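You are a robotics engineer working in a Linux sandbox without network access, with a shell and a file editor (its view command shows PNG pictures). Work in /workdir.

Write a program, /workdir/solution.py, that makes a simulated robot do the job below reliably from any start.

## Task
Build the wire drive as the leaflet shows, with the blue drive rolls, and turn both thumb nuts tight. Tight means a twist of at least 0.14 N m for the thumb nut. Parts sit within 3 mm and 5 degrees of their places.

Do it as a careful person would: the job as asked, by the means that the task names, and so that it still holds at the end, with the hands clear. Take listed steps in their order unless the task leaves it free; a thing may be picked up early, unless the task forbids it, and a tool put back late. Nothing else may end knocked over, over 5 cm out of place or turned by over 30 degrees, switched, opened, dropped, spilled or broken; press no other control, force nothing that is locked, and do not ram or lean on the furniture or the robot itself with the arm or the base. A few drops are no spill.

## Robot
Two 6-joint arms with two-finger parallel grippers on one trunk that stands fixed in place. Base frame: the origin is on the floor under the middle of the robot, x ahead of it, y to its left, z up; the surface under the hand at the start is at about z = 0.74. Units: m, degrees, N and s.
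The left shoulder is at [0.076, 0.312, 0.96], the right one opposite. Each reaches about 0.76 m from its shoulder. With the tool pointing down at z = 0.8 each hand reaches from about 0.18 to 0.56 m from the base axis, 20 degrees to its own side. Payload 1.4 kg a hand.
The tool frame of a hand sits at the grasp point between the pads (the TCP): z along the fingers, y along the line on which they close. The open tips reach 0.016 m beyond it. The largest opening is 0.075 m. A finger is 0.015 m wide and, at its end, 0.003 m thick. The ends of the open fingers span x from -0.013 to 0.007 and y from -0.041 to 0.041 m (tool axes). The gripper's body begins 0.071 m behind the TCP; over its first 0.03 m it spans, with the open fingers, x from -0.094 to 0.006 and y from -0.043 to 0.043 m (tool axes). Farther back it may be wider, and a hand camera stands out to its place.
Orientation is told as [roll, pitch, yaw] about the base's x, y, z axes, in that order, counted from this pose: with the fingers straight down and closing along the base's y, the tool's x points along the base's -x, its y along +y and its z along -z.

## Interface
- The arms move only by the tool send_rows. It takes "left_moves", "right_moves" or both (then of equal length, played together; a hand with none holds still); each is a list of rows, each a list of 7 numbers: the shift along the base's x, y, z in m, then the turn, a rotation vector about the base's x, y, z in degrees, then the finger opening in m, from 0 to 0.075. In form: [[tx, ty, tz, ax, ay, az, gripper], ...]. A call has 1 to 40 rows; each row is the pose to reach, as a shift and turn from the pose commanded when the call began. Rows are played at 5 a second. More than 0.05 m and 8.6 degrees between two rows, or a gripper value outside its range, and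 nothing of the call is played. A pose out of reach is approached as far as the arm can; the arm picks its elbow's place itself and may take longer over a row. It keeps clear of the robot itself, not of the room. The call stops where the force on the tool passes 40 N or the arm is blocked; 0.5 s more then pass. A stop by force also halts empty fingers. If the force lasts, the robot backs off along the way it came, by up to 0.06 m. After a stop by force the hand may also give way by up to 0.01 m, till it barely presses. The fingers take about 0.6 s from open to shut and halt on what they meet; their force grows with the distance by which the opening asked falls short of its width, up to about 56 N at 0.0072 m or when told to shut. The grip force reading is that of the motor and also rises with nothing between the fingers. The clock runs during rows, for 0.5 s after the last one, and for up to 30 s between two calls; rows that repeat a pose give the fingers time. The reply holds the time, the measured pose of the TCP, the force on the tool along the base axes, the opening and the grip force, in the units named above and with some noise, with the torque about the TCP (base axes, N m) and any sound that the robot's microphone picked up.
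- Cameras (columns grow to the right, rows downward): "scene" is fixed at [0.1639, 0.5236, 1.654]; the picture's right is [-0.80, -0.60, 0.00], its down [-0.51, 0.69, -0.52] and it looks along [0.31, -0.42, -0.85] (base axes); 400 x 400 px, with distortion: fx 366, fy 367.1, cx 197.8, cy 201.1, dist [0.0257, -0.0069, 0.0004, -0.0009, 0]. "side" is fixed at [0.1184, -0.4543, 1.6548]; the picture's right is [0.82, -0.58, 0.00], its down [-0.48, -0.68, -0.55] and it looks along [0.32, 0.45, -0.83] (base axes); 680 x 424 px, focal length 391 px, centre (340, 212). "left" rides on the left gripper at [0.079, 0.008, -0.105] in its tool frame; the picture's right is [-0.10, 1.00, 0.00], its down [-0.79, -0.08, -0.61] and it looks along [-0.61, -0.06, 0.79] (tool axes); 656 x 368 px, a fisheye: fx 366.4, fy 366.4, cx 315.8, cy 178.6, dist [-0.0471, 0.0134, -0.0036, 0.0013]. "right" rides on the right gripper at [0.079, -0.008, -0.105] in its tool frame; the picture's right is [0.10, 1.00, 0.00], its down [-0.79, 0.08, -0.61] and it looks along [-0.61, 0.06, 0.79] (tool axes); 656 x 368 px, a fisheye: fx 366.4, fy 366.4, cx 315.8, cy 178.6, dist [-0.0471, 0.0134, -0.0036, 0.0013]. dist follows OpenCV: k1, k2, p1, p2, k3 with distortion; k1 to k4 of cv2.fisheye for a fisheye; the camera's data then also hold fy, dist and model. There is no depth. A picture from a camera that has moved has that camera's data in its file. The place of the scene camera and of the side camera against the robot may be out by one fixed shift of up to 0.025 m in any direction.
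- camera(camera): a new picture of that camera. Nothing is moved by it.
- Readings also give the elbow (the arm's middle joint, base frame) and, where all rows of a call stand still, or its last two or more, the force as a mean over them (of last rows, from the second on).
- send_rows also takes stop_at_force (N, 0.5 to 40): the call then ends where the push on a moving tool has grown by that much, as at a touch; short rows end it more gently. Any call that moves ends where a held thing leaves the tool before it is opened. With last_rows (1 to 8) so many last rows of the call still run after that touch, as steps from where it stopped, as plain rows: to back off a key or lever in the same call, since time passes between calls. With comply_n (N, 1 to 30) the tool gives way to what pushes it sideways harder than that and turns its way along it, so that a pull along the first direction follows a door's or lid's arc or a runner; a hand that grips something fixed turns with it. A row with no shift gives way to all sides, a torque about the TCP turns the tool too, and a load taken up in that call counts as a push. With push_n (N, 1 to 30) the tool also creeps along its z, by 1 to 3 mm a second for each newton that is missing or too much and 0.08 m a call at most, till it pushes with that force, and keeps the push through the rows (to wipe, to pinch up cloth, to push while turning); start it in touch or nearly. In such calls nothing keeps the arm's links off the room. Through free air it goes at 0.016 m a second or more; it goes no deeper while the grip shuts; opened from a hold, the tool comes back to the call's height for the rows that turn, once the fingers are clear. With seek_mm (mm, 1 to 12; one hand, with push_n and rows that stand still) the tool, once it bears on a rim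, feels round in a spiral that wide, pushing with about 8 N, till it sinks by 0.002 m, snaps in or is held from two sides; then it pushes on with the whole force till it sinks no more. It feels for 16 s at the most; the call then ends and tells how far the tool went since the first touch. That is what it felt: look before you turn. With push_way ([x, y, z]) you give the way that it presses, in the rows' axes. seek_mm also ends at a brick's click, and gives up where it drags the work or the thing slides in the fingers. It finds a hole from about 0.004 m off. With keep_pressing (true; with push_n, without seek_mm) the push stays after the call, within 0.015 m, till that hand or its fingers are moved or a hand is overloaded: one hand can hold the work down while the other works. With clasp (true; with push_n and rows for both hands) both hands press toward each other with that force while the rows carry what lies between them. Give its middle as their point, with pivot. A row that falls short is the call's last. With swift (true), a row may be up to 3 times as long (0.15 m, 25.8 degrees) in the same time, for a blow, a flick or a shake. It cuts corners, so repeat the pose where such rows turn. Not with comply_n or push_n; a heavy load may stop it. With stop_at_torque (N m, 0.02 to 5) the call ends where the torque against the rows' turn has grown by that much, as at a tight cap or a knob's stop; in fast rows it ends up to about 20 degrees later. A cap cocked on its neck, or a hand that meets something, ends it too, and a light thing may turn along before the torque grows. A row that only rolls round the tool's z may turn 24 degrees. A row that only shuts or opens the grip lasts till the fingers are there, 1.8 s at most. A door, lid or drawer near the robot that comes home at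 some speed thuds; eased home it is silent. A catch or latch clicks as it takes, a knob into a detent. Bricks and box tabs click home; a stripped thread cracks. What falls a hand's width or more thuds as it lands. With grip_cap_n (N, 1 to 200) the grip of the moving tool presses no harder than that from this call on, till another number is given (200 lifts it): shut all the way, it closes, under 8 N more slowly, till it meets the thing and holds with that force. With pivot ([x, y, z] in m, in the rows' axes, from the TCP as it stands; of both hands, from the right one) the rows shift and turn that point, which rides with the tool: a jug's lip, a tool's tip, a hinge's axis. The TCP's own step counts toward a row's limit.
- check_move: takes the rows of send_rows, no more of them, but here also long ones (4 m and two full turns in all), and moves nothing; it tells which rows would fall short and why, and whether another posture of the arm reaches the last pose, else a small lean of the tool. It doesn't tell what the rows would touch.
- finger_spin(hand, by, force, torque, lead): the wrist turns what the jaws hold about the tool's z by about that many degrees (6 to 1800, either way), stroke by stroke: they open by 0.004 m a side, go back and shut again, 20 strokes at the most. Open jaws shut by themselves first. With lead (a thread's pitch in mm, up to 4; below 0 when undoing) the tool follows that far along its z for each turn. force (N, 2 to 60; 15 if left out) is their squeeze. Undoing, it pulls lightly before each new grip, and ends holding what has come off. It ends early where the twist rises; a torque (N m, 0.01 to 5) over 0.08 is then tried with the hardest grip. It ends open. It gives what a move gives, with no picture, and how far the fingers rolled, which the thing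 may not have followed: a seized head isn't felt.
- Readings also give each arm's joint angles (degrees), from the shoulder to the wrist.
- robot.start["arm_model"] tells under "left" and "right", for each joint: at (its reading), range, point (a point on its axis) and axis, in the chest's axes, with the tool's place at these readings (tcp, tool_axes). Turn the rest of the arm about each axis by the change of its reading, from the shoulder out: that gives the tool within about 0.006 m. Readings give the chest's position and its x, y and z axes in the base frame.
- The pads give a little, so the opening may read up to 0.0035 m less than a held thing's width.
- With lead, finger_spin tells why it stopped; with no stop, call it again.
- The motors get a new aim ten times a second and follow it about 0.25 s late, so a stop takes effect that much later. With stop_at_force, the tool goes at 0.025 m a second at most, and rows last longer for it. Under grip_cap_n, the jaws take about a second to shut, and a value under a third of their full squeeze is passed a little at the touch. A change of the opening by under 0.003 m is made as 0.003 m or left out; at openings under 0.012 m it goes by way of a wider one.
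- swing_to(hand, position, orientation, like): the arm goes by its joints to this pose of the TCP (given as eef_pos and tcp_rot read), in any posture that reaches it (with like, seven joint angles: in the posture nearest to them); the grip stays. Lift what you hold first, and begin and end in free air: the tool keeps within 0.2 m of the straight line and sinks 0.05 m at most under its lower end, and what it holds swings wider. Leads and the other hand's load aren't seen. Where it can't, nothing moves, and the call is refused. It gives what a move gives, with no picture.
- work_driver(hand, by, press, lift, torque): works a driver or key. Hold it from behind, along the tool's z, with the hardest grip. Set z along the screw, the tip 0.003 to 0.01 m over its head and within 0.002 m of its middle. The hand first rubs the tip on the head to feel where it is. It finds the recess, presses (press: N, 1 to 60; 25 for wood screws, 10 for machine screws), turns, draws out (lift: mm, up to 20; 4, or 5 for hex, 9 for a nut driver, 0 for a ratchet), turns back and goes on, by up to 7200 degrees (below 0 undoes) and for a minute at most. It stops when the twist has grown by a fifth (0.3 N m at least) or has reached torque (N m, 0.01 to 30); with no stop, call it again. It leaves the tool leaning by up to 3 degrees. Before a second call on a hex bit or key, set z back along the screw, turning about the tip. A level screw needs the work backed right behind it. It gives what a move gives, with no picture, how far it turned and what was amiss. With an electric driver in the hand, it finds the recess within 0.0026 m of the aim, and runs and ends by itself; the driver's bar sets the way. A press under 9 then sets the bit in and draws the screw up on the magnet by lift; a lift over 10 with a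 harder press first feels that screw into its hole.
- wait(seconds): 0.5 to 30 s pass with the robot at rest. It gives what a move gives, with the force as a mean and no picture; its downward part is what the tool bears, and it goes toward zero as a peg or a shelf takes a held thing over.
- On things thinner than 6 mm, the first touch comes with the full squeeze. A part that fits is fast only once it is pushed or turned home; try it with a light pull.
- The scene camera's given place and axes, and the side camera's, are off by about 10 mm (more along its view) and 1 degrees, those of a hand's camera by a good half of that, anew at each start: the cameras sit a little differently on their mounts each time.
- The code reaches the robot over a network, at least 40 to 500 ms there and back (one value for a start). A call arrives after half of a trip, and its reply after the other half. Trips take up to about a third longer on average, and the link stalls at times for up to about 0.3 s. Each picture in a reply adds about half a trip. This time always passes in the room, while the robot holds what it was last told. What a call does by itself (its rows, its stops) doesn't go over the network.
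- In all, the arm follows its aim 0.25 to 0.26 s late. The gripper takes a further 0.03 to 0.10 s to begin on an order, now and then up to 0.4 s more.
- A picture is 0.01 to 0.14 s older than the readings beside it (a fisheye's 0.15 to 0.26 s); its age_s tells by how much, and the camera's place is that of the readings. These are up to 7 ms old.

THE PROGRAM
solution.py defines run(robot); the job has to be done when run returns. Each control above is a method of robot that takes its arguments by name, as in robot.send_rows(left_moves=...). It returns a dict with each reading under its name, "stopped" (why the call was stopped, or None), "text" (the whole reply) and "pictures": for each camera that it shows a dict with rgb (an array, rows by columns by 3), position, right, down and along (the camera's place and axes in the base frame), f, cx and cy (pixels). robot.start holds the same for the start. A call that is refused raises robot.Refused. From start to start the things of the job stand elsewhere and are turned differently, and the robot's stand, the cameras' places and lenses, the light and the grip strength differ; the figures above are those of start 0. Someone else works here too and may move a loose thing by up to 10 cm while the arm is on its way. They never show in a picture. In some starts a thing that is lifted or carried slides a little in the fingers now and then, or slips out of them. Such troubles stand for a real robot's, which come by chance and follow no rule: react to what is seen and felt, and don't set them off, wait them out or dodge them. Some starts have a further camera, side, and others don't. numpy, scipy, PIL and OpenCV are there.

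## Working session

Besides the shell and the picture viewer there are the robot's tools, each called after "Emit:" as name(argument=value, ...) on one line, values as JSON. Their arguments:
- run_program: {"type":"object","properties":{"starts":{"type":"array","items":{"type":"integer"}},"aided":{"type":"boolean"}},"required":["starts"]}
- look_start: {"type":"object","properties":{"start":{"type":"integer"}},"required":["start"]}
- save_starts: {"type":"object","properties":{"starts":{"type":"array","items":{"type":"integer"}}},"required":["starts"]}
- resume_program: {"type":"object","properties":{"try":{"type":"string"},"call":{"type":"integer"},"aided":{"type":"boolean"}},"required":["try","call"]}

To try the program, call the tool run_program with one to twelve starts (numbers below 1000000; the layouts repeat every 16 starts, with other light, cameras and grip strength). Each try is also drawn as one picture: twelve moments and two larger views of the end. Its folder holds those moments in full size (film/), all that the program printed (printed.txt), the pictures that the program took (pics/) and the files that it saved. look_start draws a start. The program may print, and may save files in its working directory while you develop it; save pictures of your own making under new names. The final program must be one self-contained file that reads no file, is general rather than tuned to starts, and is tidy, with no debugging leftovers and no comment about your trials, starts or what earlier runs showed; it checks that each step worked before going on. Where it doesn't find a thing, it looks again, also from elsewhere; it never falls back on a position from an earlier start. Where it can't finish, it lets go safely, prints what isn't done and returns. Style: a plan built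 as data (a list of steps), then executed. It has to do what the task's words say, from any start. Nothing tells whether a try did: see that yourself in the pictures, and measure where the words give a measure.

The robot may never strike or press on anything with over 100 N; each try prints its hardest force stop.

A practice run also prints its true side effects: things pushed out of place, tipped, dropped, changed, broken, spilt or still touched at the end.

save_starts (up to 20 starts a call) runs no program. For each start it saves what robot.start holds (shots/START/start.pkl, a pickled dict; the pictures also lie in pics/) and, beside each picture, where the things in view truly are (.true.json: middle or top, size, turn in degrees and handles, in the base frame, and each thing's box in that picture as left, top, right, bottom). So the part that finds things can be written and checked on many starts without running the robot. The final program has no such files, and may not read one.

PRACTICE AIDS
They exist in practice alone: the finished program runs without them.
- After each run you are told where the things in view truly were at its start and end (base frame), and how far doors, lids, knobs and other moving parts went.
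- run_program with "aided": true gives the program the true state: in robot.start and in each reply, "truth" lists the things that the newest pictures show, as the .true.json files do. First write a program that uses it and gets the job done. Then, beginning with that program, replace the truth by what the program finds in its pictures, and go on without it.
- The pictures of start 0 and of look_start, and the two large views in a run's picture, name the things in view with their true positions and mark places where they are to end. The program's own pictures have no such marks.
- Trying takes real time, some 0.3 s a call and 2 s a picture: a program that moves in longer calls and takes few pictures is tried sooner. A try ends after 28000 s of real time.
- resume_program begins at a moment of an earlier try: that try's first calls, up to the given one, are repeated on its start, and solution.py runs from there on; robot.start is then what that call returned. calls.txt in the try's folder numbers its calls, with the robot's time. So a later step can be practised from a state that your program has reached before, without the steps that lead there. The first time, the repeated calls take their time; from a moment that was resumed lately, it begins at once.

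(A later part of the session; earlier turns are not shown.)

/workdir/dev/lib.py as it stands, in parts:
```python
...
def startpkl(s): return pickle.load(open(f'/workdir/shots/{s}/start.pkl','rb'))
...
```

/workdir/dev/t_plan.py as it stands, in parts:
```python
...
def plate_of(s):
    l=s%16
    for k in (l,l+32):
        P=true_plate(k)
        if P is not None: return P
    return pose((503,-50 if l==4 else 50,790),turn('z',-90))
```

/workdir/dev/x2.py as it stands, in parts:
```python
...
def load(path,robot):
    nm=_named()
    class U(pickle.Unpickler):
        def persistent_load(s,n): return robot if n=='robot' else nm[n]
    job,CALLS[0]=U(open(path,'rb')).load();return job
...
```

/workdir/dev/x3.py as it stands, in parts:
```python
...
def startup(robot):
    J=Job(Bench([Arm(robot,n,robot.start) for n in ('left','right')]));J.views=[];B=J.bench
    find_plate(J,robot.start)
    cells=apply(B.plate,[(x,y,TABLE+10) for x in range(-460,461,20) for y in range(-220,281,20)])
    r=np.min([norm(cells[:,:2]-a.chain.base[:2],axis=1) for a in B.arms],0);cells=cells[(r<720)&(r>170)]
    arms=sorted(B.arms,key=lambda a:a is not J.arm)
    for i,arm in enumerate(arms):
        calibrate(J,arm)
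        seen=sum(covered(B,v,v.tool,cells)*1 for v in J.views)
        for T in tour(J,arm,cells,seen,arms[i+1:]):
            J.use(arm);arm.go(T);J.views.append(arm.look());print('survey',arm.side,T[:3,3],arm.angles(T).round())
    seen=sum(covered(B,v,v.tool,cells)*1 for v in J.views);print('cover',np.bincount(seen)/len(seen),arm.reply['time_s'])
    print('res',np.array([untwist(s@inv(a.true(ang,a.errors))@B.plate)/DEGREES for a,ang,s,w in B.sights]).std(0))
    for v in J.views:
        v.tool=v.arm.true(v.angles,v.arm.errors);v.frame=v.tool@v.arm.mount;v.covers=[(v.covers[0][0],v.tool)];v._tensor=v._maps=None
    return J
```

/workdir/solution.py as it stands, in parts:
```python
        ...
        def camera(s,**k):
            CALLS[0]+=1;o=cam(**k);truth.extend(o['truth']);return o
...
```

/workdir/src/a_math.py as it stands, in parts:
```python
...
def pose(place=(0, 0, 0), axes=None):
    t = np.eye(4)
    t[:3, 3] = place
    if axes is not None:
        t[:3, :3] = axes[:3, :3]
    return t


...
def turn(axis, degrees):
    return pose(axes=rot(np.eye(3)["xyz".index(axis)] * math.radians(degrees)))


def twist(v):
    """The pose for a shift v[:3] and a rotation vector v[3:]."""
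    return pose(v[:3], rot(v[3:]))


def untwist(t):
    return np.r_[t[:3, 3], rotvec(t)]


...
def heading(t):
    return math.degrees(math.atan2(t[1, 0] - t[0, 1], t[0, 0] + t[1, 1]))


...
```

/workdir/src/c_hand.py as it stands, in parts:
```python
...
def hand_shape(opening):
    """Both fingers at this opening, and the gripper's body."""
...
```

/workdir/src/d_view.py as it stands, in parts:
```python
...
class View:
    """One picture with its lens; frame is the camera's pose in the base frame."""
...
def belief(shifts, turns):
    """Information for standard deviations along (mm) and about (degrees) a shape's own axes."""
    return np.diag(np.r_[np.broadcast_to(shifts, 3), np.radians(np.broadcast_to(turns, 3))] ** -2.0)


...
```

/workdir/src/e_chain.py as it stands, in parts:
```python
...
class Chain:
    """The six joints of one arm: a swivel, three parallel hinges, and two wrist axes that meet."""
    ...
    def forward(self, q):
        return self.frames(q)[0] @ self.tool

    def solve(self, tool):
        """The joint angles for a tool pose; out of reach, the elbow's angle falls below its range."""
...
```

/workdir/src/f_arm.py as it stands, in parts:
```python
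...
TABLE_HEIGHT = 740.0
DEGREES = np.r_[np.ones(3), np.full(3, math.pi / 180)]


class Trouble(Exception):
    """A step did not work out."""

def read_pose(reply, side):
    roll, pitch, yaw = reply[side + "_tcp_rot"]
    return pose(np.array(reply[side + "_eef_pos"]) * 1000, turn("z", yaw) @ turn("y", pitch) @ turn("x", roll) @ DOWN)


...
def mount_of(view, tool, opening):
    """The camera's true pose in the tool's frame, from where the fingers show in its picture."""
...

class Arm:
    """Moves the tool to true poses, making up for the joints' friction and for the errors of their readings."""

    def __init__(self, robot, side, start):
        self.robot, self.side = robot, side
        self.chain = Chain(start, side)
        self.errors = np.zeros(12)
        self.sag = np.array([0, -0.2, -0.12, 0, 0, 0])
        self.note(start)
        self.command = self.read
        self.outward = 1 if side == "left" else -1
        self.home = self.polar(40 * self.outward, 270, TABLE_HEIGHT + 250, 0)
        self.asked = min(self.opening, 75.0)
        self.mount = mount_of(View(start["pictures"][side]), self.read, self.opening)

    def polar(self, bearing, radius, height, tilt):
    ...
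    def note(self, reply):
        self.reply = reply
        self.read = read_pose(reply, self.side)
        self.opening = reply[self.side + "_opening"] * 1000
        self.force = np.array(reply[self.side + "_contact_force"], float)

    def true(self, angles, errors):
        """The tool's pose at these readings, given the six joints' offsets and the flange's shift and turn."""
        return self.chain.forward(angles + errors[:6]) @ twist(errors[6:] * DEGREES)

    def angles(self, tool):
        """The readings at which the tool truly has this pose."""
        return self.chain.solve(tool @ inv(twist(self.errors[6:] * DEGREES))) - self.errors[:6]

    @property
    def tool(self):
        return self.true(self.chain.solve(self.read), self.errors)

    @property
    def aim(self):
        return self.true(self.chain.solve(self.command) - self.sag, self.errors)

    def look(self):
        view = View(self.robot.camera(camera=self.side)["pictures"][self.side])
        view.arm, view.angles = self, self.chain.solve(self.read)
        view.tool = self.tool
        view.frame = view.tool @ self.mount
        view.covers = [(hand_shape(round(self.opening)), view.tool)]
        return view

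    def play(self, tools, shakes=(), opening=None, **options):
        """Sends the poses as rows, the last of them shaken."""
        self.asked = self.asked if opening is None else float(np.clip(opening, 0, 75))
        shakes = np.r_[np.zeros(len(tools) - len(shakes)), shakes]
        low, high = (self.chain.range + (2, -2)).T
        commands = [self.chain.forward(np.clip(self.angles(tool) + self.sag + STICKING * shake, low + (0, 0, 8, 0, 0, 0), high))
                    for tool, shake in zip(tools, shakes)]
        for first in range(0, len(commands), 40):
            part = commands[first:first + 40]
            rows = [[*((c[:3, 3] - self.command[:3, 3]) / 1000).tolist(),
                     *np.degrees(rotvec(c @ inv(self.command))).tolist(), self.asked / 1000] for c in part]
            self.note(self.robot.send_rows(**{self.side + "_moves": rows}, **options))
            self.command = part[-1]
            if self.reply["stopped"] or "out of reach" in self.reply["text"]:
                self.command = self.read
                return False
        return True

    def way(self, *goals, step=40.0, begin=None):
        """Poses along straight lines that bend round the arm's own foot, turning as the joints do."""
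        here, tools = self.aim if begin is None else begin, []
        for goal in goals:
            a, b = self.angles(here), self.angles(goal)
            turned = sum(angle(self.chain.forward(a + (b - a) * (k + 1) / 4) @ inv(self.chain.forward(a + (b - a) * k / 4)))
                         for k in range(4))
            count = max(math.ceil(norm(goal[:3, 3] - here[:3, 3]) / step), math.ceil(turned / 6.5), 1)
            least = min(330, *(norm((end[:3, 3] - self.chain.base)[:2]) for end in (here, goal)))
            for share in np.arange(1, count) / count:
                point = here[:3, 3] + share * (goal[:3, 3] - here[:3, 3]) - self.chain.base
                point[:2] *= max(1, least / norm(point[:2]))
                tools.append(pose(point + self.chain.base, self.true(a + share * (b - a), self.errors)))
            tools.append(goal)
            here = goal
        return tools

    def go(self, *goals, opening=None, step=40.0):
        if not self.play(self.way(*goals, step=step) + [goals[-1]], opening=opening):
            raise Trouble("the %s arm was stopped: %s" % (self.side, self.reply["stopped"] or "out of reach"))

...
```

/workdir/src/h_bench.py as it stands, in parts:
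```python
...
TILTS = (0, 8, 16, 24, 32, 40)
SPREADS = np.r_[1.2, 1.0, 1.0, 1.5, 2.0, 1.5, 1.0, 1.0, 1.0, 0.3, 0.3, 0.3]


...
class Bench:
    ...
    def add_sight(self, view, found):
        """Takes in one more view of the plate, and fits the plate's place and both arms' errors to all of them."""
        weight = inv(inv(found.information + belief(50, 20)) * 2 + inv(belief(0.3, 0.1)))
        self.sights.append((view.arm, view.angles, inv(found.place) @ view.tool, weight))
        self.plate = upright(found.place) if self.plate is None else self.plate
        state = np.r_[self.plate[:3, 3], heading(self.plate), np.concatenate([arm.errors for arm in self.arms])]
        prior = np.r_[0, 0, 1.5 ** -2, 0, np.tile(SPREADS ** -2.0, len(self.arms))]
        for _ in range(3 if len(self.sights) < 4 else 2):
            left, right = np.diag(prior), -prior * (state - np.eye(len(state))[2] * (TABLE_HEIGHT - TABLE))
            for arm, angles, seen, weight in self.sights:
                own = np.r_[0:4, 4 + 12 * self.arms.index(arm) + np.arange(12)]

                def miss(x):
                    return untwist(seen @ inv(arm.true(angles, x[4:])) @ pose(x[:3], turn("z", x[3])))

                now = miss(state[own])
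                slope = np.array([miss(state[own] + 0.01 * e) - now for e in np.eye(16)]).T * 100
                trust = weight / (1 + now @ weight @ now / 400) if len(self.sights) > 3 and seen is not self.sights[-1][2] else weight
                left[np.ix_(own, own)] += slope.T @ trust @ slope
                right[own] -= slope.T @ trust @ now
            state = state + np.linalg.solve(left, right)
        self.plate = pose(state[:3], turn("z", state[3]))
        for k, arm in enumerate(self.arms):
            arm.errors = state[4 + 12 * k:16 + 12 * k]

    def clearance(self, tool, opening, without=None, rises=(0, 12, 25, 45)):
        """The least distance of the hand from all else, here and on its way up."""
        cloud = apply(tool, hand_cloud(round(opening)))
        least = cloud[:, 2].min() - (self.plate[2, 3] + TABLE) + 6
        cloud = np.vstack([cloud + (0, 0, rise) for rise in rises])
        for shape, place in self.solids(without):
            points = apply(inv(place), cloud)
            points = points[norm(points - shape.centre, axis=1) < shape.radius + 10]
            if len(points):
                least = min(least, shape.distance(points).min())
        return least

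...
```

```bash
cd /workdir; cat > dev/t_cal2.py <<'E'
from x1 import *
from scipy.optimize import least_squares
def run(s,n,sd):
    d=startpkl(s);ch=Chain(d,n);P=plate_of(s);D=[x for x in pickle.load(open(f'dev/cal_{s}.pkl','rb')) if x[0]==n]
    q0=np.array([0,30,80,50,90,0.]);free=sd>0
    Ws=[np.linalg.cholesky(inv(inv(x[3]+belief(50,20))*2+inv(belief(0.3,0.1)))).T for x in D]
    def res(y,raw=False):
        r=[];x=np.zeros(len(sd));x[free]=y
        for (_,q,true,info,seen),W in zip(D,Ws):
            a=np.sin(np.radians(np.cumsum(q[1:4])));t4=0.12*a[2];t3=t4+0.38*a[1];t2=t3+0.66*a[0]
            e=x[:6]+x[18:24]*(q-q0)/100+np.r_[0,x[24:27]*(t2,t3,t4),0,0]
            T=pose(ch.base)@twist(x[12:18]*DEGREES)@pose(-ch.base)@ch.forward(q+e)@twist(x[6:12]*DEGREES);m=untwist(seen@inv(T)@P);r.append(m/DEGREES if raw else W@m)
        return (np.array(r),x) if raw else np.concatenate(r+[y/sd[free]])
    f=least_squares(res,np.zeros(free.sum()));r,x=res(f.x,True);return 2*f.cost,x,r,len(D)
if __name__=='__main__':
  o=[4]*6;fl=[2,2,5,.5,.5,.5]
  for name,sd in (('shift',o+fl+[30]*3+[0]*12),('shift+tilt',o+fl+[30]*3+[2,2,0]+[0]*9),('shift+sag',o+fl+[30]*3+[0]*9+[2,2,4]),('shift+gain',o+fl+[30]*3+[0]*3+[2]*6+[0]*3)):
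    print(name);sd=np.array(sd,float)
    for s in range(32,40):
      for n in ('left','right'):
        c,x,r,k=run(s,n,sd);print(s,n[0],k,round(c),x[sd>0].round(1),r.std(0))
E
python dev/t_cal2.py | sed 's/  */ /g'
```

```text
shift
32 l 10 148 [ 0.7 0.7 0.1 -1. 2. -0.9 1.6 0.9 -1.2 -0. -0. -0. -1. -2. 7.7] [2.7 2.52 2.35 0.48 0.26 0.16]
32 r 8 143 [ 0.3 0.6 0.2 -1.4 0.1 2.1 -0.7 -1.2 -3.5 0.1 -0.3 0.1 -2.9 -2.8 4.8] [1.59 1.2 0.94 0.36 0.17 0.12]
33 l 9 183 [ 0.4 0.2 0.8 0.8 1.8 -1.4 -0.2 0.3 -2.4 0.2 -0.2 0. 7.8 -2.6 5.5] [1.99 2.04 1.67 0.42 0.25 0.19]
33 r 8 242 [ 0.1 0.9 0.5 -0.9 0.3 -0.4 1.2 0.7 -4.7 -0. -0.4 -0. 3.3 -1.4 5.8] [2.16 1.64 1.2 0.41 0.25 0.15]
34 l 8 120 [-0.6 1.1 1.2 1.3 -3.6 -0.2 1.9 1.2 -0.7 -0.1 -0.3 -0.1 14.9 6.5 11.4] [2.67 2.14 2.04 0.51 0.25 0.25]
34 r 8 244 [-0.6 0.7 0.9 -2. -1. -3.5 0.6 -1.1 -4.3 0.2 -0.3 0. -0.8 2.4 6.6] [2.48 1.88 1.6 0.32 0.3 0.21]
35 l 8 147 [ -0.3 0.7 -0.1 -4.9 -1.2 -1.9 -0.8 -0.2 -2.6 0.1 -0.3 0. -20.6 3.8 7.4] [0.88 1.11 1.13 0.31 0.19 0.21]
35 r 5 2084 [ -4.3 16. -10.3 -1.9 1.1 -4.7 4.6 -5.2 40.7 -1.4 0.4 0.2 -58.4 3.9 109.2] [23.93 13.91 17.24 2.08 1.78 0.2 ]
36 l 8 230 [ 0.7 0.9 0.1 1.3 1.2 -1.2 3.1 -0.4 -1.6 0.1 -0.5 0. 11.1 1.2 7.2] [2.32 1.86 1.49 0.49 0.29 0.16]
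36 r 10 223 [ 0.2 0.5 0.4 -1.4 0.4 0.7 0.1 0.8 -2.1 0.2 -0.2 -0. -3.4 -2.4 6.2] [1.99 2.05 1.38 0.38 0.29 0.15]
37 l 8 175 [-0.2 0.6 1. 1.6 -3.3 -1.2 2.5 0.8 -1.6 -0.2 -0.5 -0. 16.5 6.4 7.6] [3.11 2.45 1.88 0.53 0.39 0.23]
37 r 8 105 [ 0.1 0.5 1. -1.1 0.2 1. -0. -1.4 -3.3 -0.2 -0.3 0.1 1.3 -0.3 7.5] [1.1 1.13 0.88 0.3 0.2 0.13]
38 l 9 132 [ 0.1 0.6 1.2 -0.2 -0.8 0.1 1.6 0.3 -2.7 0.1 -0.2 -0. 8.1 3.4 8.9] [1.42 1.85 1.71 0.43 0.17 0.16]
38 r 8 149 [-0.6 0.5 0.1 2.1 -1.3 -0.9 -2.8 0.1 -5.1 0.1 -0.3 -0. 10.1 -1.3 -2. ] [1.57 1.16 1.15 0.31 0.21 0.13]
39 l 8 211 [-0.4 0.8 0.9 -3.5 -2.2 1.2 1. -0.8 -2.2 -0.2 -0.2 0. -6.5 6.1 10.7] [1.41 0.95 0.51 0.28 0.27 0.11]
39 r 8 270 [ 0.6 1. -0.8 5. 0.9 -0.7 -1.8 0.7 -5.3 0.1 -0.1 -0. 19. -2.6 -4.2] [2.91 2.22 2.02 0.47 0.16 0.11]
shift+tilt
32 l 10 140 [ 0.7 1.1 0. -1.1 2. -0.9 1.1 0.7 -1.5 -0.1 0.2 -0. 5.4 -4.2 6.3 -0.1 -0.5] [2.68 2.52 2.49 0.49 0.3 0.16]
32 r 8 97 [ 0.3 0.9 0.2 -1.5 0.1 2.2 -1. -1.1 -2.4 0.1 0.1 0.1 7.8 -4.1 2.6 -0.1 -0.8] [1.58 1.22 1.17 0.37 0.15 0.13]
33 l 9 86 [ 0.3 1.2 0.4 0.8 1.8 -1.4 -1.4 0.5 -3. 0.2 0.2 -0. 25.6 -4.7 0.5 -0.1 -1.3] [2. 1.98 2.08 0.42 0.19 0.19]
33 r 8 104 [-0. 1.1 0.5 -1.1 0.3 -0.3 0.4 0.8 -3.1 -0.1 0.1 -0. 19.8 -5.1 1.9 -0.3 -1.3] [2.23 1.65 1.68 0.38 0.13 0.15]
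34 l 8 61 [-0.8 1.4 1.1 1.1 -3.6 -0.1 1.3 1.3 -0.2 0. -0. -0.1 23.6 10.6 10.4 0.4 -0.7] [2.87 2.12 2.55 0.51 0.16 0.23]
34 r 8 69 [-0.8 0.6 0.8 -1.8 -1.1 -3.4 -0.1 -1.5 -3.2 -0.1 0. 0. 11.2 -5.4 1.9 -0.6 -1. ] [2.67 1.84 2.21 0.28 0.21 0.19]
35 l 8 98 [-0.5 1.4 -0.4 -4.9 -1.2 -2. -1.7 0. -3.1 0.2 -0.1 0. -7.3 3.4 3.4 0.1 -1. ] [0.88 1.04 0.6 0.3 0.28 0.22]
35 r 5 1608 [ -7.8 9.4 -8.1 -2.7 0.3 -7.1 1.3 -7. 44.7 -4. -2.1 0.2 -159. -47.1 135.8 -5. 5.4] [27.37 16.4 18.15 1.45 1.94 0.61]
36 l 8 138 [ 0.6 1.2 0.1 1.2 1.1 -1.2 1.9 -0.6 -0.7 0.2 0. 0. 26.8 3.3 3.3 0.2 -1.2] [2.32 1.88 1.69 0.44 0.11 0.17]
36 r 10 186 [ 0.2 0.9 0.2 -1.5 0.4 0.7 -0.3 0.9 -2.1 0.2 0. -0. 6.5 -2.8 4.2 -0. -0.7] [2. 2.05 1.7 0.36 0.28 0.16]
37 l 8 81 [-0.4 1.3 0.9 1.3 -3.3 -1.1 1.3 0.7 -1.6 -0.1 -0.1 -0. 31.4 8.3 4.8 0.2 -1.2] [3.26 2.41 2.46 0.56 0.2 0.22]
37 r 8 81 [-0.1 0.3 1. -1.1 0.2 1. 0.2 -1.5 -2.1 -0.3 -0.2 0.1 2.8 -6.3 7.8 -0.5 -0.2] [1.26 1.15 1.1 0.25 0.12 0.14]
38 l 9 96 [-0.2 0.8 1.1 -0.4 -0.8 0. 1.1 0.4 -2.2 0.2 0. -0. 13.6 7. 8.1 0.3 -0.5] [1.53 1.82 1.95 0.42 0.15 0.14]
38 r 8 65 [ -1. 0.1 0.1 2.2 -1.4 -1. -2.7 -0.3 -3.5 -0.2 -0.2 -0. 12.8 -11.9 -2.9 -0.8 -0.4] [1.9 1.24 1.63 0.22 0.09 0.15]
39 l 8 91 [-0.6 1.3 0.8 -3.6 -2.2 1.2 0.4 -0.7 -1.4 -0.1 0.1 0. 9.6 8.1 7.2 0.2 -1.2] [1.39 0.92 0.92 0.3 0.17 0.11]
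39 r 8 172 [ 0.2 0.5 -0.6 4.8 0.8 -0.8 -2.1 0.2 -3.4 -0.2 0.1 -0. 23.8 -13.9 -4.6 -0.9 -0.6] [3.2 2.33 2.22 0.37 0.11 0.18]
shift+sag
32 l 10 105 [ 0.7 -0.9 0.4 -0. 2. -0.9 0.3 0.8 -3.5 -0.1 -0. -0. 0.5 -2.9 -2. 1.1 -1.6 7.9] [2.32 1.77 1.86 0.38 0.31 0.16]
32 r 8 125 [ 0.4 -0.9 0.6 -0.8 0.2 2.1 -1.4 -1. -5.1 0.2 -0.3 0.1 -1.3 -1.6 -2.8 1. -1.2 4.6] [1.11 1. 0.71 0.3 0.22 0.14]
33 l 9 139 [ 0.5 -1.9 0.9 1.8 1.7 -1.4 -2.2 -0.1 -6.1 0.1 -0.1 0. 10.6 -3.5 -6.5 1.4 -0.5 4.7] [1.41 1.18 1.38 0.39 0.38 0.18]
33 r 8 203 [ 0. -0.9 0.6 -0.4 0.4 -0.4 0.7 0.7 -5.8 0. -0.5 -0. 4.1 1.1 -1.3 1.3 -0.5 8.8] [1.64 1.17 0.84 0.31 0.35 0.16]
34 l 8 96 [-0.6 -1. 0.9 2.4 -3.5 -0.2 -0.3 1.4 -5. -0.1 -0.2 -0.1 17. 4.2 -1.1 1.4 0.3 5.4] [1.68 1.45 1.33 0.45 0.32 0.25]
34 r 8 224 [-0.5 -0.8 1.7 -1.5 -1. -3.4 0.1 -1.1 -5.6 0.2 -0.3 -0. 0.6 3.3 0.4 1. -2. 4.4] [1.94 1.47 1.29 0.24 0.35 0.22]
35 l 8 86 [ -0.1 -2.2 0.7 -4. -1.2 -1.7 -1.9 -0.8 -4.3 -0.2 -0.1 0.1 -16.4 4.4 -4.2 1.7 -1.6 6.6] [1.23 1.12 1.68 0.32 0.12 0.2 ]
35 r 5 360 [ 0.8 -5.4 -6.6 13.8 0.3 -0.3 -6. -1.2 -4.4 1.2 0.9 0.1 12.2 -11. -36.6 9.5 -8.8 -41. ] [5.43 3.23 3.71 0.67 0.67 0.24]
36 l 8 196 [ 0.7 -0.6 -0.3 1.7 1.2 -1.3 2.8 -0.4 -2.1 0. -0.5 0. 11.7 -1. 1.8 1. 1. 7.7] [1.98 1.34 1.21 0.37 0.39 0.16]
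36 r 10 176 [ 0.2 -1.1 0.4 -0.5 0.5 0.7 -0.8 0.8 -4.3 0.2 -0.2 -0. -2. -1.2 -2.8 1.1 -1.2 10. ] [1.58 1.46 1.01 0.3 0.34 0.16]
37 l 8 151 [-0.3 -1.3 0.3 2.4 -3.2 -1.2 0.3 1. -6.4 -0.1 -0.5 -0. 18.6 3.8 -4. 1.3 2. 4.3] [2.08 1.75 1.23 0.47 0.47 0.23]
37 r 8 86 [ 0.3 -0.9 1.3 -0.5 0.2 1.2 0.3 -0.7 -2.4 0. -0.1 0.1 3.6 -1.2 2.9 0.9 -1.2 5. ] [0.78 0.97 0.59 0.22 0.17 0.14]
38 l 9 87 [ 0.2 -1.5 1.2 0.5 -0.7 0.2 0.1 0.1 -5.1 -0. -0. -0. 10.8 2.8 -0.9 1.4 0.4 5.2] [1.3 1.33 1.42 0.4 0.18 0.18]
38 r 8 122 [-0.6 -1.2 0.9 2.7 -1.3 -0.8 -2.9 0.3 -5.2 0.2 -0.2 -0. 11.4 -0.3 -7.6 1.3 -2.5 6.7] [1.15 0.75 0.78 0.19 0.24 0.13]
39 l 8 168 [-0.3 -1.5 0.9 -2.5 -2.2 1.2 -0.2 -0.8 -4.9 -0.2 -0.1 0. -3.6 5.2 0.1 1.5 -0.2 5.6] [0.73 0.76 0.75 0.31 0.32 0.11]
39 r 8 202 [ 0.7 -1.5 0.8 5.5 1. -0.6 -1.4 0.9 -4.9 0.3 -0.2 -0.1 21.5 -0.8 -10.5 1.9 -3.9 8.9] [2.35 1.64 1.27 0.3 0.25 0.1 ]
shift+gain
32 l 10 102 [ 0.8 -0.2 -0.7 1. 2. -0.8 0.5 0.9 -3.1 -0. -0.1 -0. 1. -3.2 -4.2 -0.1 0.4 -0.7 -1.8 -0.4 0.2] [2.21 1.74 1.8 0.37 0.29 0.17]
32 r 8 100 [ 0.7 -0.2 0.2 -0.5 0.3 2.2 -0.4 -0.9 -0.8 0.2 -0.7 0.1 -0.8 -2.4 2.6 -0.4 0. -0.9 -1.8 -1.9 0.2] [0.95 0.89 0.6 0.22 0.2 0.23]
33 l 9 123 [ 0.4 -1.3 1.8 1.5 1.7 -1.4 -1.1 -0.1 -2.8 0. -0.4 0. 12.3 -4.5 -1.1 0.2 0.1 -1.2 -1.4 -1.4 0.3] [1.4 1.23 1.31 0.36 0.38 0.21]
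33 r 8 181 [ 0.1 -0.4 0.9 0.1 0.4 -0.4 1.5 0.9 -2.2 0.1 -0.9 -0. 5.1 2.2 2. -0.2 -0.3 -1.8 -2.8 -1.9 0.2] [1.11 0.98 0.63 0.28 0.33 0.21]
34 l 8 79 [-0.8 -0.7 2.5 2.1 -3.5 -0.2 0.9 1.3 -0.9 -0.1 -0.5 -0.1 20.8 3.1 4.8 0.9 0.8 -0.9 -1. -1.1 0.7] [1.52 1.38 1.29 0.45 0.28 0.28]
34 r 8 147 [-0.5 -0.8 1.6 -0.8 -0.9 -3.5 1.7 -1.1 0.3 0.4 -1. -0. 2.8 5.9 4.9 -0.1 -0.4 -2.2 -3.3 -2.9 0.4] [1.08 0.85 0.79 0.27 0.3 0.26]
35 l 8 66 [ 0.2 -0.7 0.2 -4.1 -1.2 -1.6 -1.2 -0.8 -4.1 -0.3 -0.1 0.1 -16.8 4.9 -2.2 -0.6 0.1 -1.2 -1.5 -0.3 0. ] [1.49 0.92 1.88 0.31 0.12 0.13]
35 r 5 101 [ 0.8 0.9 -2.2 5.9 0.5 -0.3 -5.8 0.7 7.6 1.4 -0.7 -0. 15.4 -10.4 2.8 0.3 5.6 -1.3 5.2 -6.2 0.4] [3.92 2.52 2.82 0.31 0.36 0.31]
36 l 8 195 [ 0.7 -0. 0.2 2.1 1.3 -1.3 3.4 -0.6 -0.4 0. -0.7 0. 12.5 -1.4 3.6 -0. -0.1 -1.2 -1.9 -0.7 0.3] [1.79 1.29 1.19 0.33 0.39 0.2 ]
36 r 10 152 [ 0.1 -0.7 0.3 0.2 0.5 0.6 -0.3 0.8 -1.6 0.2 -0.5 -0. -0.5 0.4 -1.2 0.1 -0.5 -1.7 -2.8 -1.3 0.4] [1.36 1.15 0.51 0.3 0.31 0.22]
37 l 8 136 [-0.5 -1.2 2.8 2. -3.1 -1.2 1.8 0.9 -0.4 -0.2 -0.8 -0. 23.1 2.8 4.3 1.3 1. -0.6 -0.6 -1.3 0.9] [2.04 1.61 1.25 0.49 0.44 0.3 ]
37 r 8 67 [ 0.3 -0.7 1.5 -0.3 0.2 1.2 1. -0.9 0.7 0.1 -0.4 0.1 5. -0.1 5.7 0.1 -0.2 -1.2 -1.7 -1.3 0.2] [0.61 0.83 0.49 0.19 0.14 0.14]
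38 l 9 79 [ 0. -1.4 2.8 0.1 -0.7 0.1 0.8 0.3 -3.4 0. -0.2 -0. 13.8 0.8 1.8 0.6 0. -1.6 -1.5 -0.8 0.3] [1.33 1.41 1.44 0.37 0.18 0.16]
38 r 8 84 [-0.8 -1.2 1.2 3. -1.2 -0.9 -1.8 0.2 -0. 0.3 -0.9 -0. 14.1 2.8 -2.9 0.4 0.1 -1.5 -2.4 -2.6 0.5] [0.66 0.53 0.55 0.22 0.16 0.11]
39 l 8 150 [-0. -0.3 0.9 -2.4 -2.1 1.5 0.8 -1. -3.3 -0.3 -0.3 0. -2.6 6.2 2.8 -0.4 0.2 -0.9 -1.3 -0.8 0.2] [0.73 0.55 0.71 0.27 0.31 0.14]
39 r 8 178 [ 0.7 -0.4 -0.8 6.3 1. -0.6 -1.3 0.8 -1.6 0.3 -0.5 -0. 21.2 -0.2 -9.1 -0.2 1.2 -0.7 -2.2 -1.7 0.1] [2.15 1.66 1.34 0.23 0.22 0.14]
```

```bash
cd /workdir; cat > dev/t_cal4.py <<'E'
from x2 import *
from scipy.optimize import least_squares
import scipy.sparse as sp
for s in (32,33,34,36,37,38,39):
    J=load(f'runs/025_start{s}/ck_s.pkl',None);d=startpkl(s);o=[]
    for v in J.views:
        n=v.arm.side;nom=inv(read_pose(d,n))@View(d['pictures'][n]).given;o.append(norm((v.given@inv(nom)-v.arm.chain.forward(v.angles))[:3,3]))
    print(s,np.round(o,1),d['pictures']['left']['age_s'])
A=[]
for s in range(32,40):
  for n in ('left','right'):
    if (s,n)==(35,'right'): continue
    d=startpkl(s);D=[x for x in pickle.load(open(f'dev/cal_{s}.pkl','rb')) if x[0]==n]
    A.append((Chain(d,n),plate_of(s),D,[np.linalg.cholesky(inv(inv(x[3]+belief(50,20))*2+inv(belief(0.3,0.1)))).T for x in D]))
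sd=np.r_[1,1,1,3,3,3,1.5,1,1.5,.3,.3,.3,15,15,15]
def one(a,x,g):
    ch,P,D,Ws=a;r=[]
    for (_,q,true,info,seen),W in zip(D,Ws):
        a=np.sin(np.radians(np.cumsum(q[1:4])));t4=0.12*a[2];t3=t4+0.38*a[1];t2=t3+0.66*a[0]
        e=x[:6]+np.r_[0,g[:3]*(t2,t3,t4)+g[3:6],0,0]
        T=pose(ch.base+x[12:15])@twist(np.r_[0,0,0,0,g[12],0]*DEGREES)@pose(-ch.base)@ch.forward(q+e)@twist((x[6:12]+g[6:12])*DEGREES);r.append(W@untwist(seen@inv(T)@P))
    return np.concatenate(r+[x/sd])
for name,gs in (('none',[0]*3+[2]*3+[5]*3+[.5]*3+[0]),('sag',[3,3,8]+[2]*3+[5]*3+[.5]*3+[0]),('sag+tilt',[3,3,8]+[2]*3+[5]*3+[.5]*3+[2])):
    gs=np.array(gs)+1e-6;X=np.zeros((len(A),15));g=np.zeros(13)
    for it in range(3):
        H=np.diag(gs**-2.);b=-g/gs**2;K=[];c=0
        for a,x in zip(A,X):
            r=one(a,x,g);c+=r@r;Jx=np.array([one(a,x+1e-3*e,g)-r for e in np.eye(15)]).T*1e3;Jg=np.array([one(a,x,g+1e-3*e)-r for e in np.eye(13)]).T*1e3
            k=np.linalg.solve(Jx.T@Jx,np.c_[Jx.T@Jg,-Jx.T@r]);K.append(k);H+=Jg.T@Jg-Jg.T@Jx@k[:,:13];b+=-Jg.T@r-Jg.T@Jx@k[:,13]
        dg=np.linalg.solve(H,b);g=g+dg;X=X+np.array([k[:,13]-k[:,:13]@dg for k in K])
    print(name,round(c),sum(len(a[2]) for a in A)*6,g,'\n  mean',X.mean(0),'\n  std',X.std(0))
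E
python dev/t_cal4.py
```

```text
32 [0.3 0.5 1.3 0.5 0.6 1.1 0.2 0.5 0.4 0.3 2.2 1.  0.3 0.4 1.2 0.5] 0.207
33 [0.4 0.5 1.3 1.1 0.8 0.4 0.4 0.6 1.1 2.3 1.3 0.8 1.1 0.3 0.3] 0.201
34 [0.4 0.4 0.6 0.2 0.6 0.9 1.2 0.3 0.9 1.9 0.7 0.3 0.8 0.6 0.7] 0.242
36 [0.8 0.7 2.3 1.7 0.4 0.9 0.2 0.5 0.7 0.8 1.3 0.8 0.5 0.8 0.3 0.6] 0.19
37 [0.2 0.4 0.6 0.3 0.4 0.6 0.4 0.8 0.9 1.4 0.4 0.3 0.3 0.2 0.5] 0.231
38 [0.4 0.6 0.8 0.5 0.7 1.  0.5 0.6 0.5 1.5 0.4 0.5 0.7 0.3 0.4] 0.178
39 [0.4 0.4 1.1 0.9 0.4 1.1 0.6 0.3 0.2 0.6 1.2 0.8 0.7 2.8 0.4 0.5] 0.24
none 2759 756 [ 0.    0.    0.    0.68  0.47 -0.24  0.51  0.14 -2.87  0.04 -0.28  0.08 -0.  ] 
  mean [ 0.04  0.01  0.01 -0.04 -0.43 -0.48  0.    0.   -0.02  0.   -0.01  0.    3.82  0.81  6.05] 
  std [0.46 0.21 0.5  2.32 1.64 1.33 1.29 0.73 0.91 0.13 0.12 0.05 9.94 3.44 3.3 ]
sag 2216 756 [ 1.34 -0.67  6.77 -1.29  0.64  0.45 -0.61  0.17 -4.97  0.05 -0.21  0.08 -0.  ] 
  mean [ 0.08 -0.02  0.01  0.07 -0.39 -0.44 -0.    0.   -0.03  0.   -0.01  0.    5.83  0.89 -3.42] 
  std [0.46 0.26 0.41 2.3  1.62 1.34 1.17 0.69 0.81 0.14 0.15 0.05 9.75 2.83 2.67]
sag+tilt 1461 756 [ 1.02 -1.26  5.79 -0.24  0.63  0.25 -1.1   0.19 -3.96  0.06  0.16  0.09 -0.97] 
  mean [-0.01 -0.    0.01  0.04 -0.4  -0.41 -0.01  0.   -0.02  0.    0.    0.   18.35  0.58 -4.25] 
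  std [0.45 0.23 0.41 2.28 1.62 1.34 1.1  0.69 0.67 0.15 0.12 0.05 9.79 2.84 2.86]
```

```bash
cd /workdir; python - <<'E'
import re
p='src/f_arm.py';s=open(p).read()
s=s.replace('''class Arm:
    """Moves''','''def flex(angles):
    """How far the joints give under the arm's weight beyond what their motors read."""
    upper, fore, hand = np.sin(np.radians(np.cumsum(angles[1:4])))
    return np.array([0, 0.67 * upper + 0.39 * fore + 0.12 * hand, -0.48 * fore - 0.15 * hand, 0.7 * hand, 0, 0])


class Arm:
    """Moves''')
s=s.replace("self.errors = np.zeros(12)","self.errors = USUAL_ERRORS.copy()")
s=s.replace('''DEGREES = np.r_[np.ones(3), np.full(3, math.pi / 180)]
''','''DEGREES = np.r_[np.ones(3), np.full(3, math.pi / 180)]
# What the readings miss: the six joints' offsets, the flange's shift and turn, and the foot's shift and tilt.
USUAL_ERRORS = np.r_[0, -0.25, 0.6, 0.25, 0, 0, -1.1, 0.2, -4.0, 0, 0.15, 0, 0, 0, -4, 0, -0.95]
ERROR_SPREADS = np.r_[0.6, 0.5, 0.6, 2.8, 2.0, 1.6, 1.3, 0.9, 1.0, 0.25, 0.25, 0.2, 11, 4, 4, 0.35, 0.3]
''')
s=s.replace('''        self.mount = mount_of(View(start["pictures"][side]), self.read, self.opening)
''','''        view = View(start["pictures"][side])
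        self.given_mount = inv(self.read) @ view.given
        self.mount = mount_of(view, self.read, self.opening)
''')
a=s.index("    def true(self");b=s.index("    @property\n    def tool")
s=s[:a]+'''    def foot(self, errors):
        middle = self.chain.base + (0, 0, TABLE_HEIGHT + 130)
        return pose(middle) @ twist(np.r_[errors[12:], 0] * DEGREES) @ pose(-middle)

    def true(self, angles, errors):
        """The tool's pose at these readings."""
        return self.foot(errors) @ self.chain.forward(angles + errors[:6] + flex(angles)) @ twist(errors[6:12] * DEGREES)

    def angles(self, tool):
        """The readings at which the tool truly has this pose."""
        q = self.chain.solve(self.from_foot @ tool @ self.from_flange) - self.errors[:6]
        return q - flex(q - flex(q))

    def set_errors(self, errors):
        self.errors, self.from_foot, self.from_flange = errors, inv(self.foot(errors)), inv(twist(errors[6:12] * DEGREES))

'''+s[b:]
s=s.replace("self.errors = USUAL_ERRORS.copy()","self.set_errors(USUAL_ERRORS)")
a=s.index("    def look(self)");b=s.index("    def play(")
s=s[:a]+'''    def look(self):
        """A picture from the hand's camera, taken once the arm stands still."""
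        for _ in range(4):
            reply = self.robot.camera(camera=self.side)
            view = View(reply["pictures"][self.side])
            view.creep = norm((view.given - self.read @ self.given_mount)[:3, 3])
            view.keys = {k: v for k, v in reply.items() if k not in ("pictures", "truth")}
            if view.creep < 0.45:
                break
            self.note(self.robot.wait(seconds=0.5))
        view.arm, view.angles, view.hand = self, self.chain.solve(self.read), hand_shape(round(self.opening))
        return self.placed(view)

    def placed(self, view):
        """Sets the view's pose by what is now known of the arm."""
        view.tool = self.true(view.angles, self.errors)
        view.frame = view.tool @ self.mount
        view.covers = [(view.hand, view.tool)]
        return view

'''+s[b:]
s=s.replace("math.ceil(turned / 6.5), 1)","math.ceil(turned / 6.5),\n                        math.ceil(np.abs(b - a).max() / 9), 1)")
s=s.replace("+ [goals[-1]], opening=opening)","+ [goals[-1]] * rest, opening=opening)").replace("def go(self, *goals, opening=None, step=40.0):","def go(self, *goals, opening=None, step=40.0, rest=4):")
open(p,'w').write(s)
p='src/h_bench.py';s=open(p).read()
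s=s.replace("SPREADS = np.r_[1.2, 1.0, 1.0, 1.5, 2.0, 1.5, 1.0, 1.0, 1.0, 0.3, 0.3, 0.3]\n","")
a=s.index("        state = np.r_[self.plate");b=s.index("    def clearance")
s=s[:a]+'''        state = np.r_[self.plate[:3, 3], heading(self.plate), np.concatenate([arm.errors for arm in self.arms])]
        usual = np.r_[0, 0, TABLE_HEIGHT - TABLE, 0, np.tile(USUAL_ERRORS, len(self.arms))]
        prior = np.r_[0, 0, 1.5 ** -2, 0, np.tile(ERROR_SPREADS ** -2.0, len(self.arms))]
        size = len(USUAL_ERRORS)
        for round_ in range(3):
            left, right = np.diag(prior), -prior * (state - usual)
            for arm, angles, seen, weight in self.sights:
                own = np.r_[0:4, 4 + size * self.arms.index(arm) + np.arange(size)]

                def miss(x):
                    return untwist(seen @ inv(arm.true(angles, x[4:])) @ pose(x[:3], turn("z", x[3])))

                now = miss(state[own])
                slope = np.array([miss(state[own] + 0.01 * e) - now for e in np.eye(4 + size)]).T * 100
                trust = weight / (1 + now @ weight @ now / 40) if round_ else weight
                left[np.ix_(own, own)] += slope.T @ trust @ slope
                right[own] -= slope.T @ trust @ now
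            state = state + np.linalg.solve(left, right)
        self.plate = pose(state[:3], turn("z", state[3]))
        for arm, errors in zip(self.arms, state[4:].reshape(-1, size)):
            arm.set_errors(errors)

'''+s[b:]
open(p,'w').write(s)
p='dev/x3.py';s=open(p).read()
s=s.replace("v.tool=v.arm.true(v.angles,v.arm.errors);v.frame=v.tool@v.arm.mount;v.covers=[(v.covers[0][0],v.tool)];v._tensor=v._maps=None","v.arm.placed(v);v._tensor=v._maps=None")
s=s.replace("    return J","    print('creep',np.round([v.creep for v in J.views],2));print(J.views[0].keys)\n    return J")
open(p,'w').write(s)
E
grep -n "12\b" src/f_arm.py | head
```

```text
44:    return np.array([0, 0.67 * upper + 0.39 * fore + 0.12 * hand, -0.48 * fore - 0.15 * hand, 0.7 * hand, 0, 0])
54:        self.sag = np.array([0, -0.2, -0.12, 0, 0, 0])
76:        return pose(middle) @ twist(np.r_[errors[12:], 0] * DEGREES) @ pose(-middle)
80:        return self.foot(errors) @ self.chain.forward(angles + errors[:6] + flex(angles)) @ twist(errors[6:12] * DEGREES)
88:        self.errors, self.from_foot, self.from_flange = errors, inv(self.foot(errors)), inv(twist(errors[6:12] * DEGREES))
```

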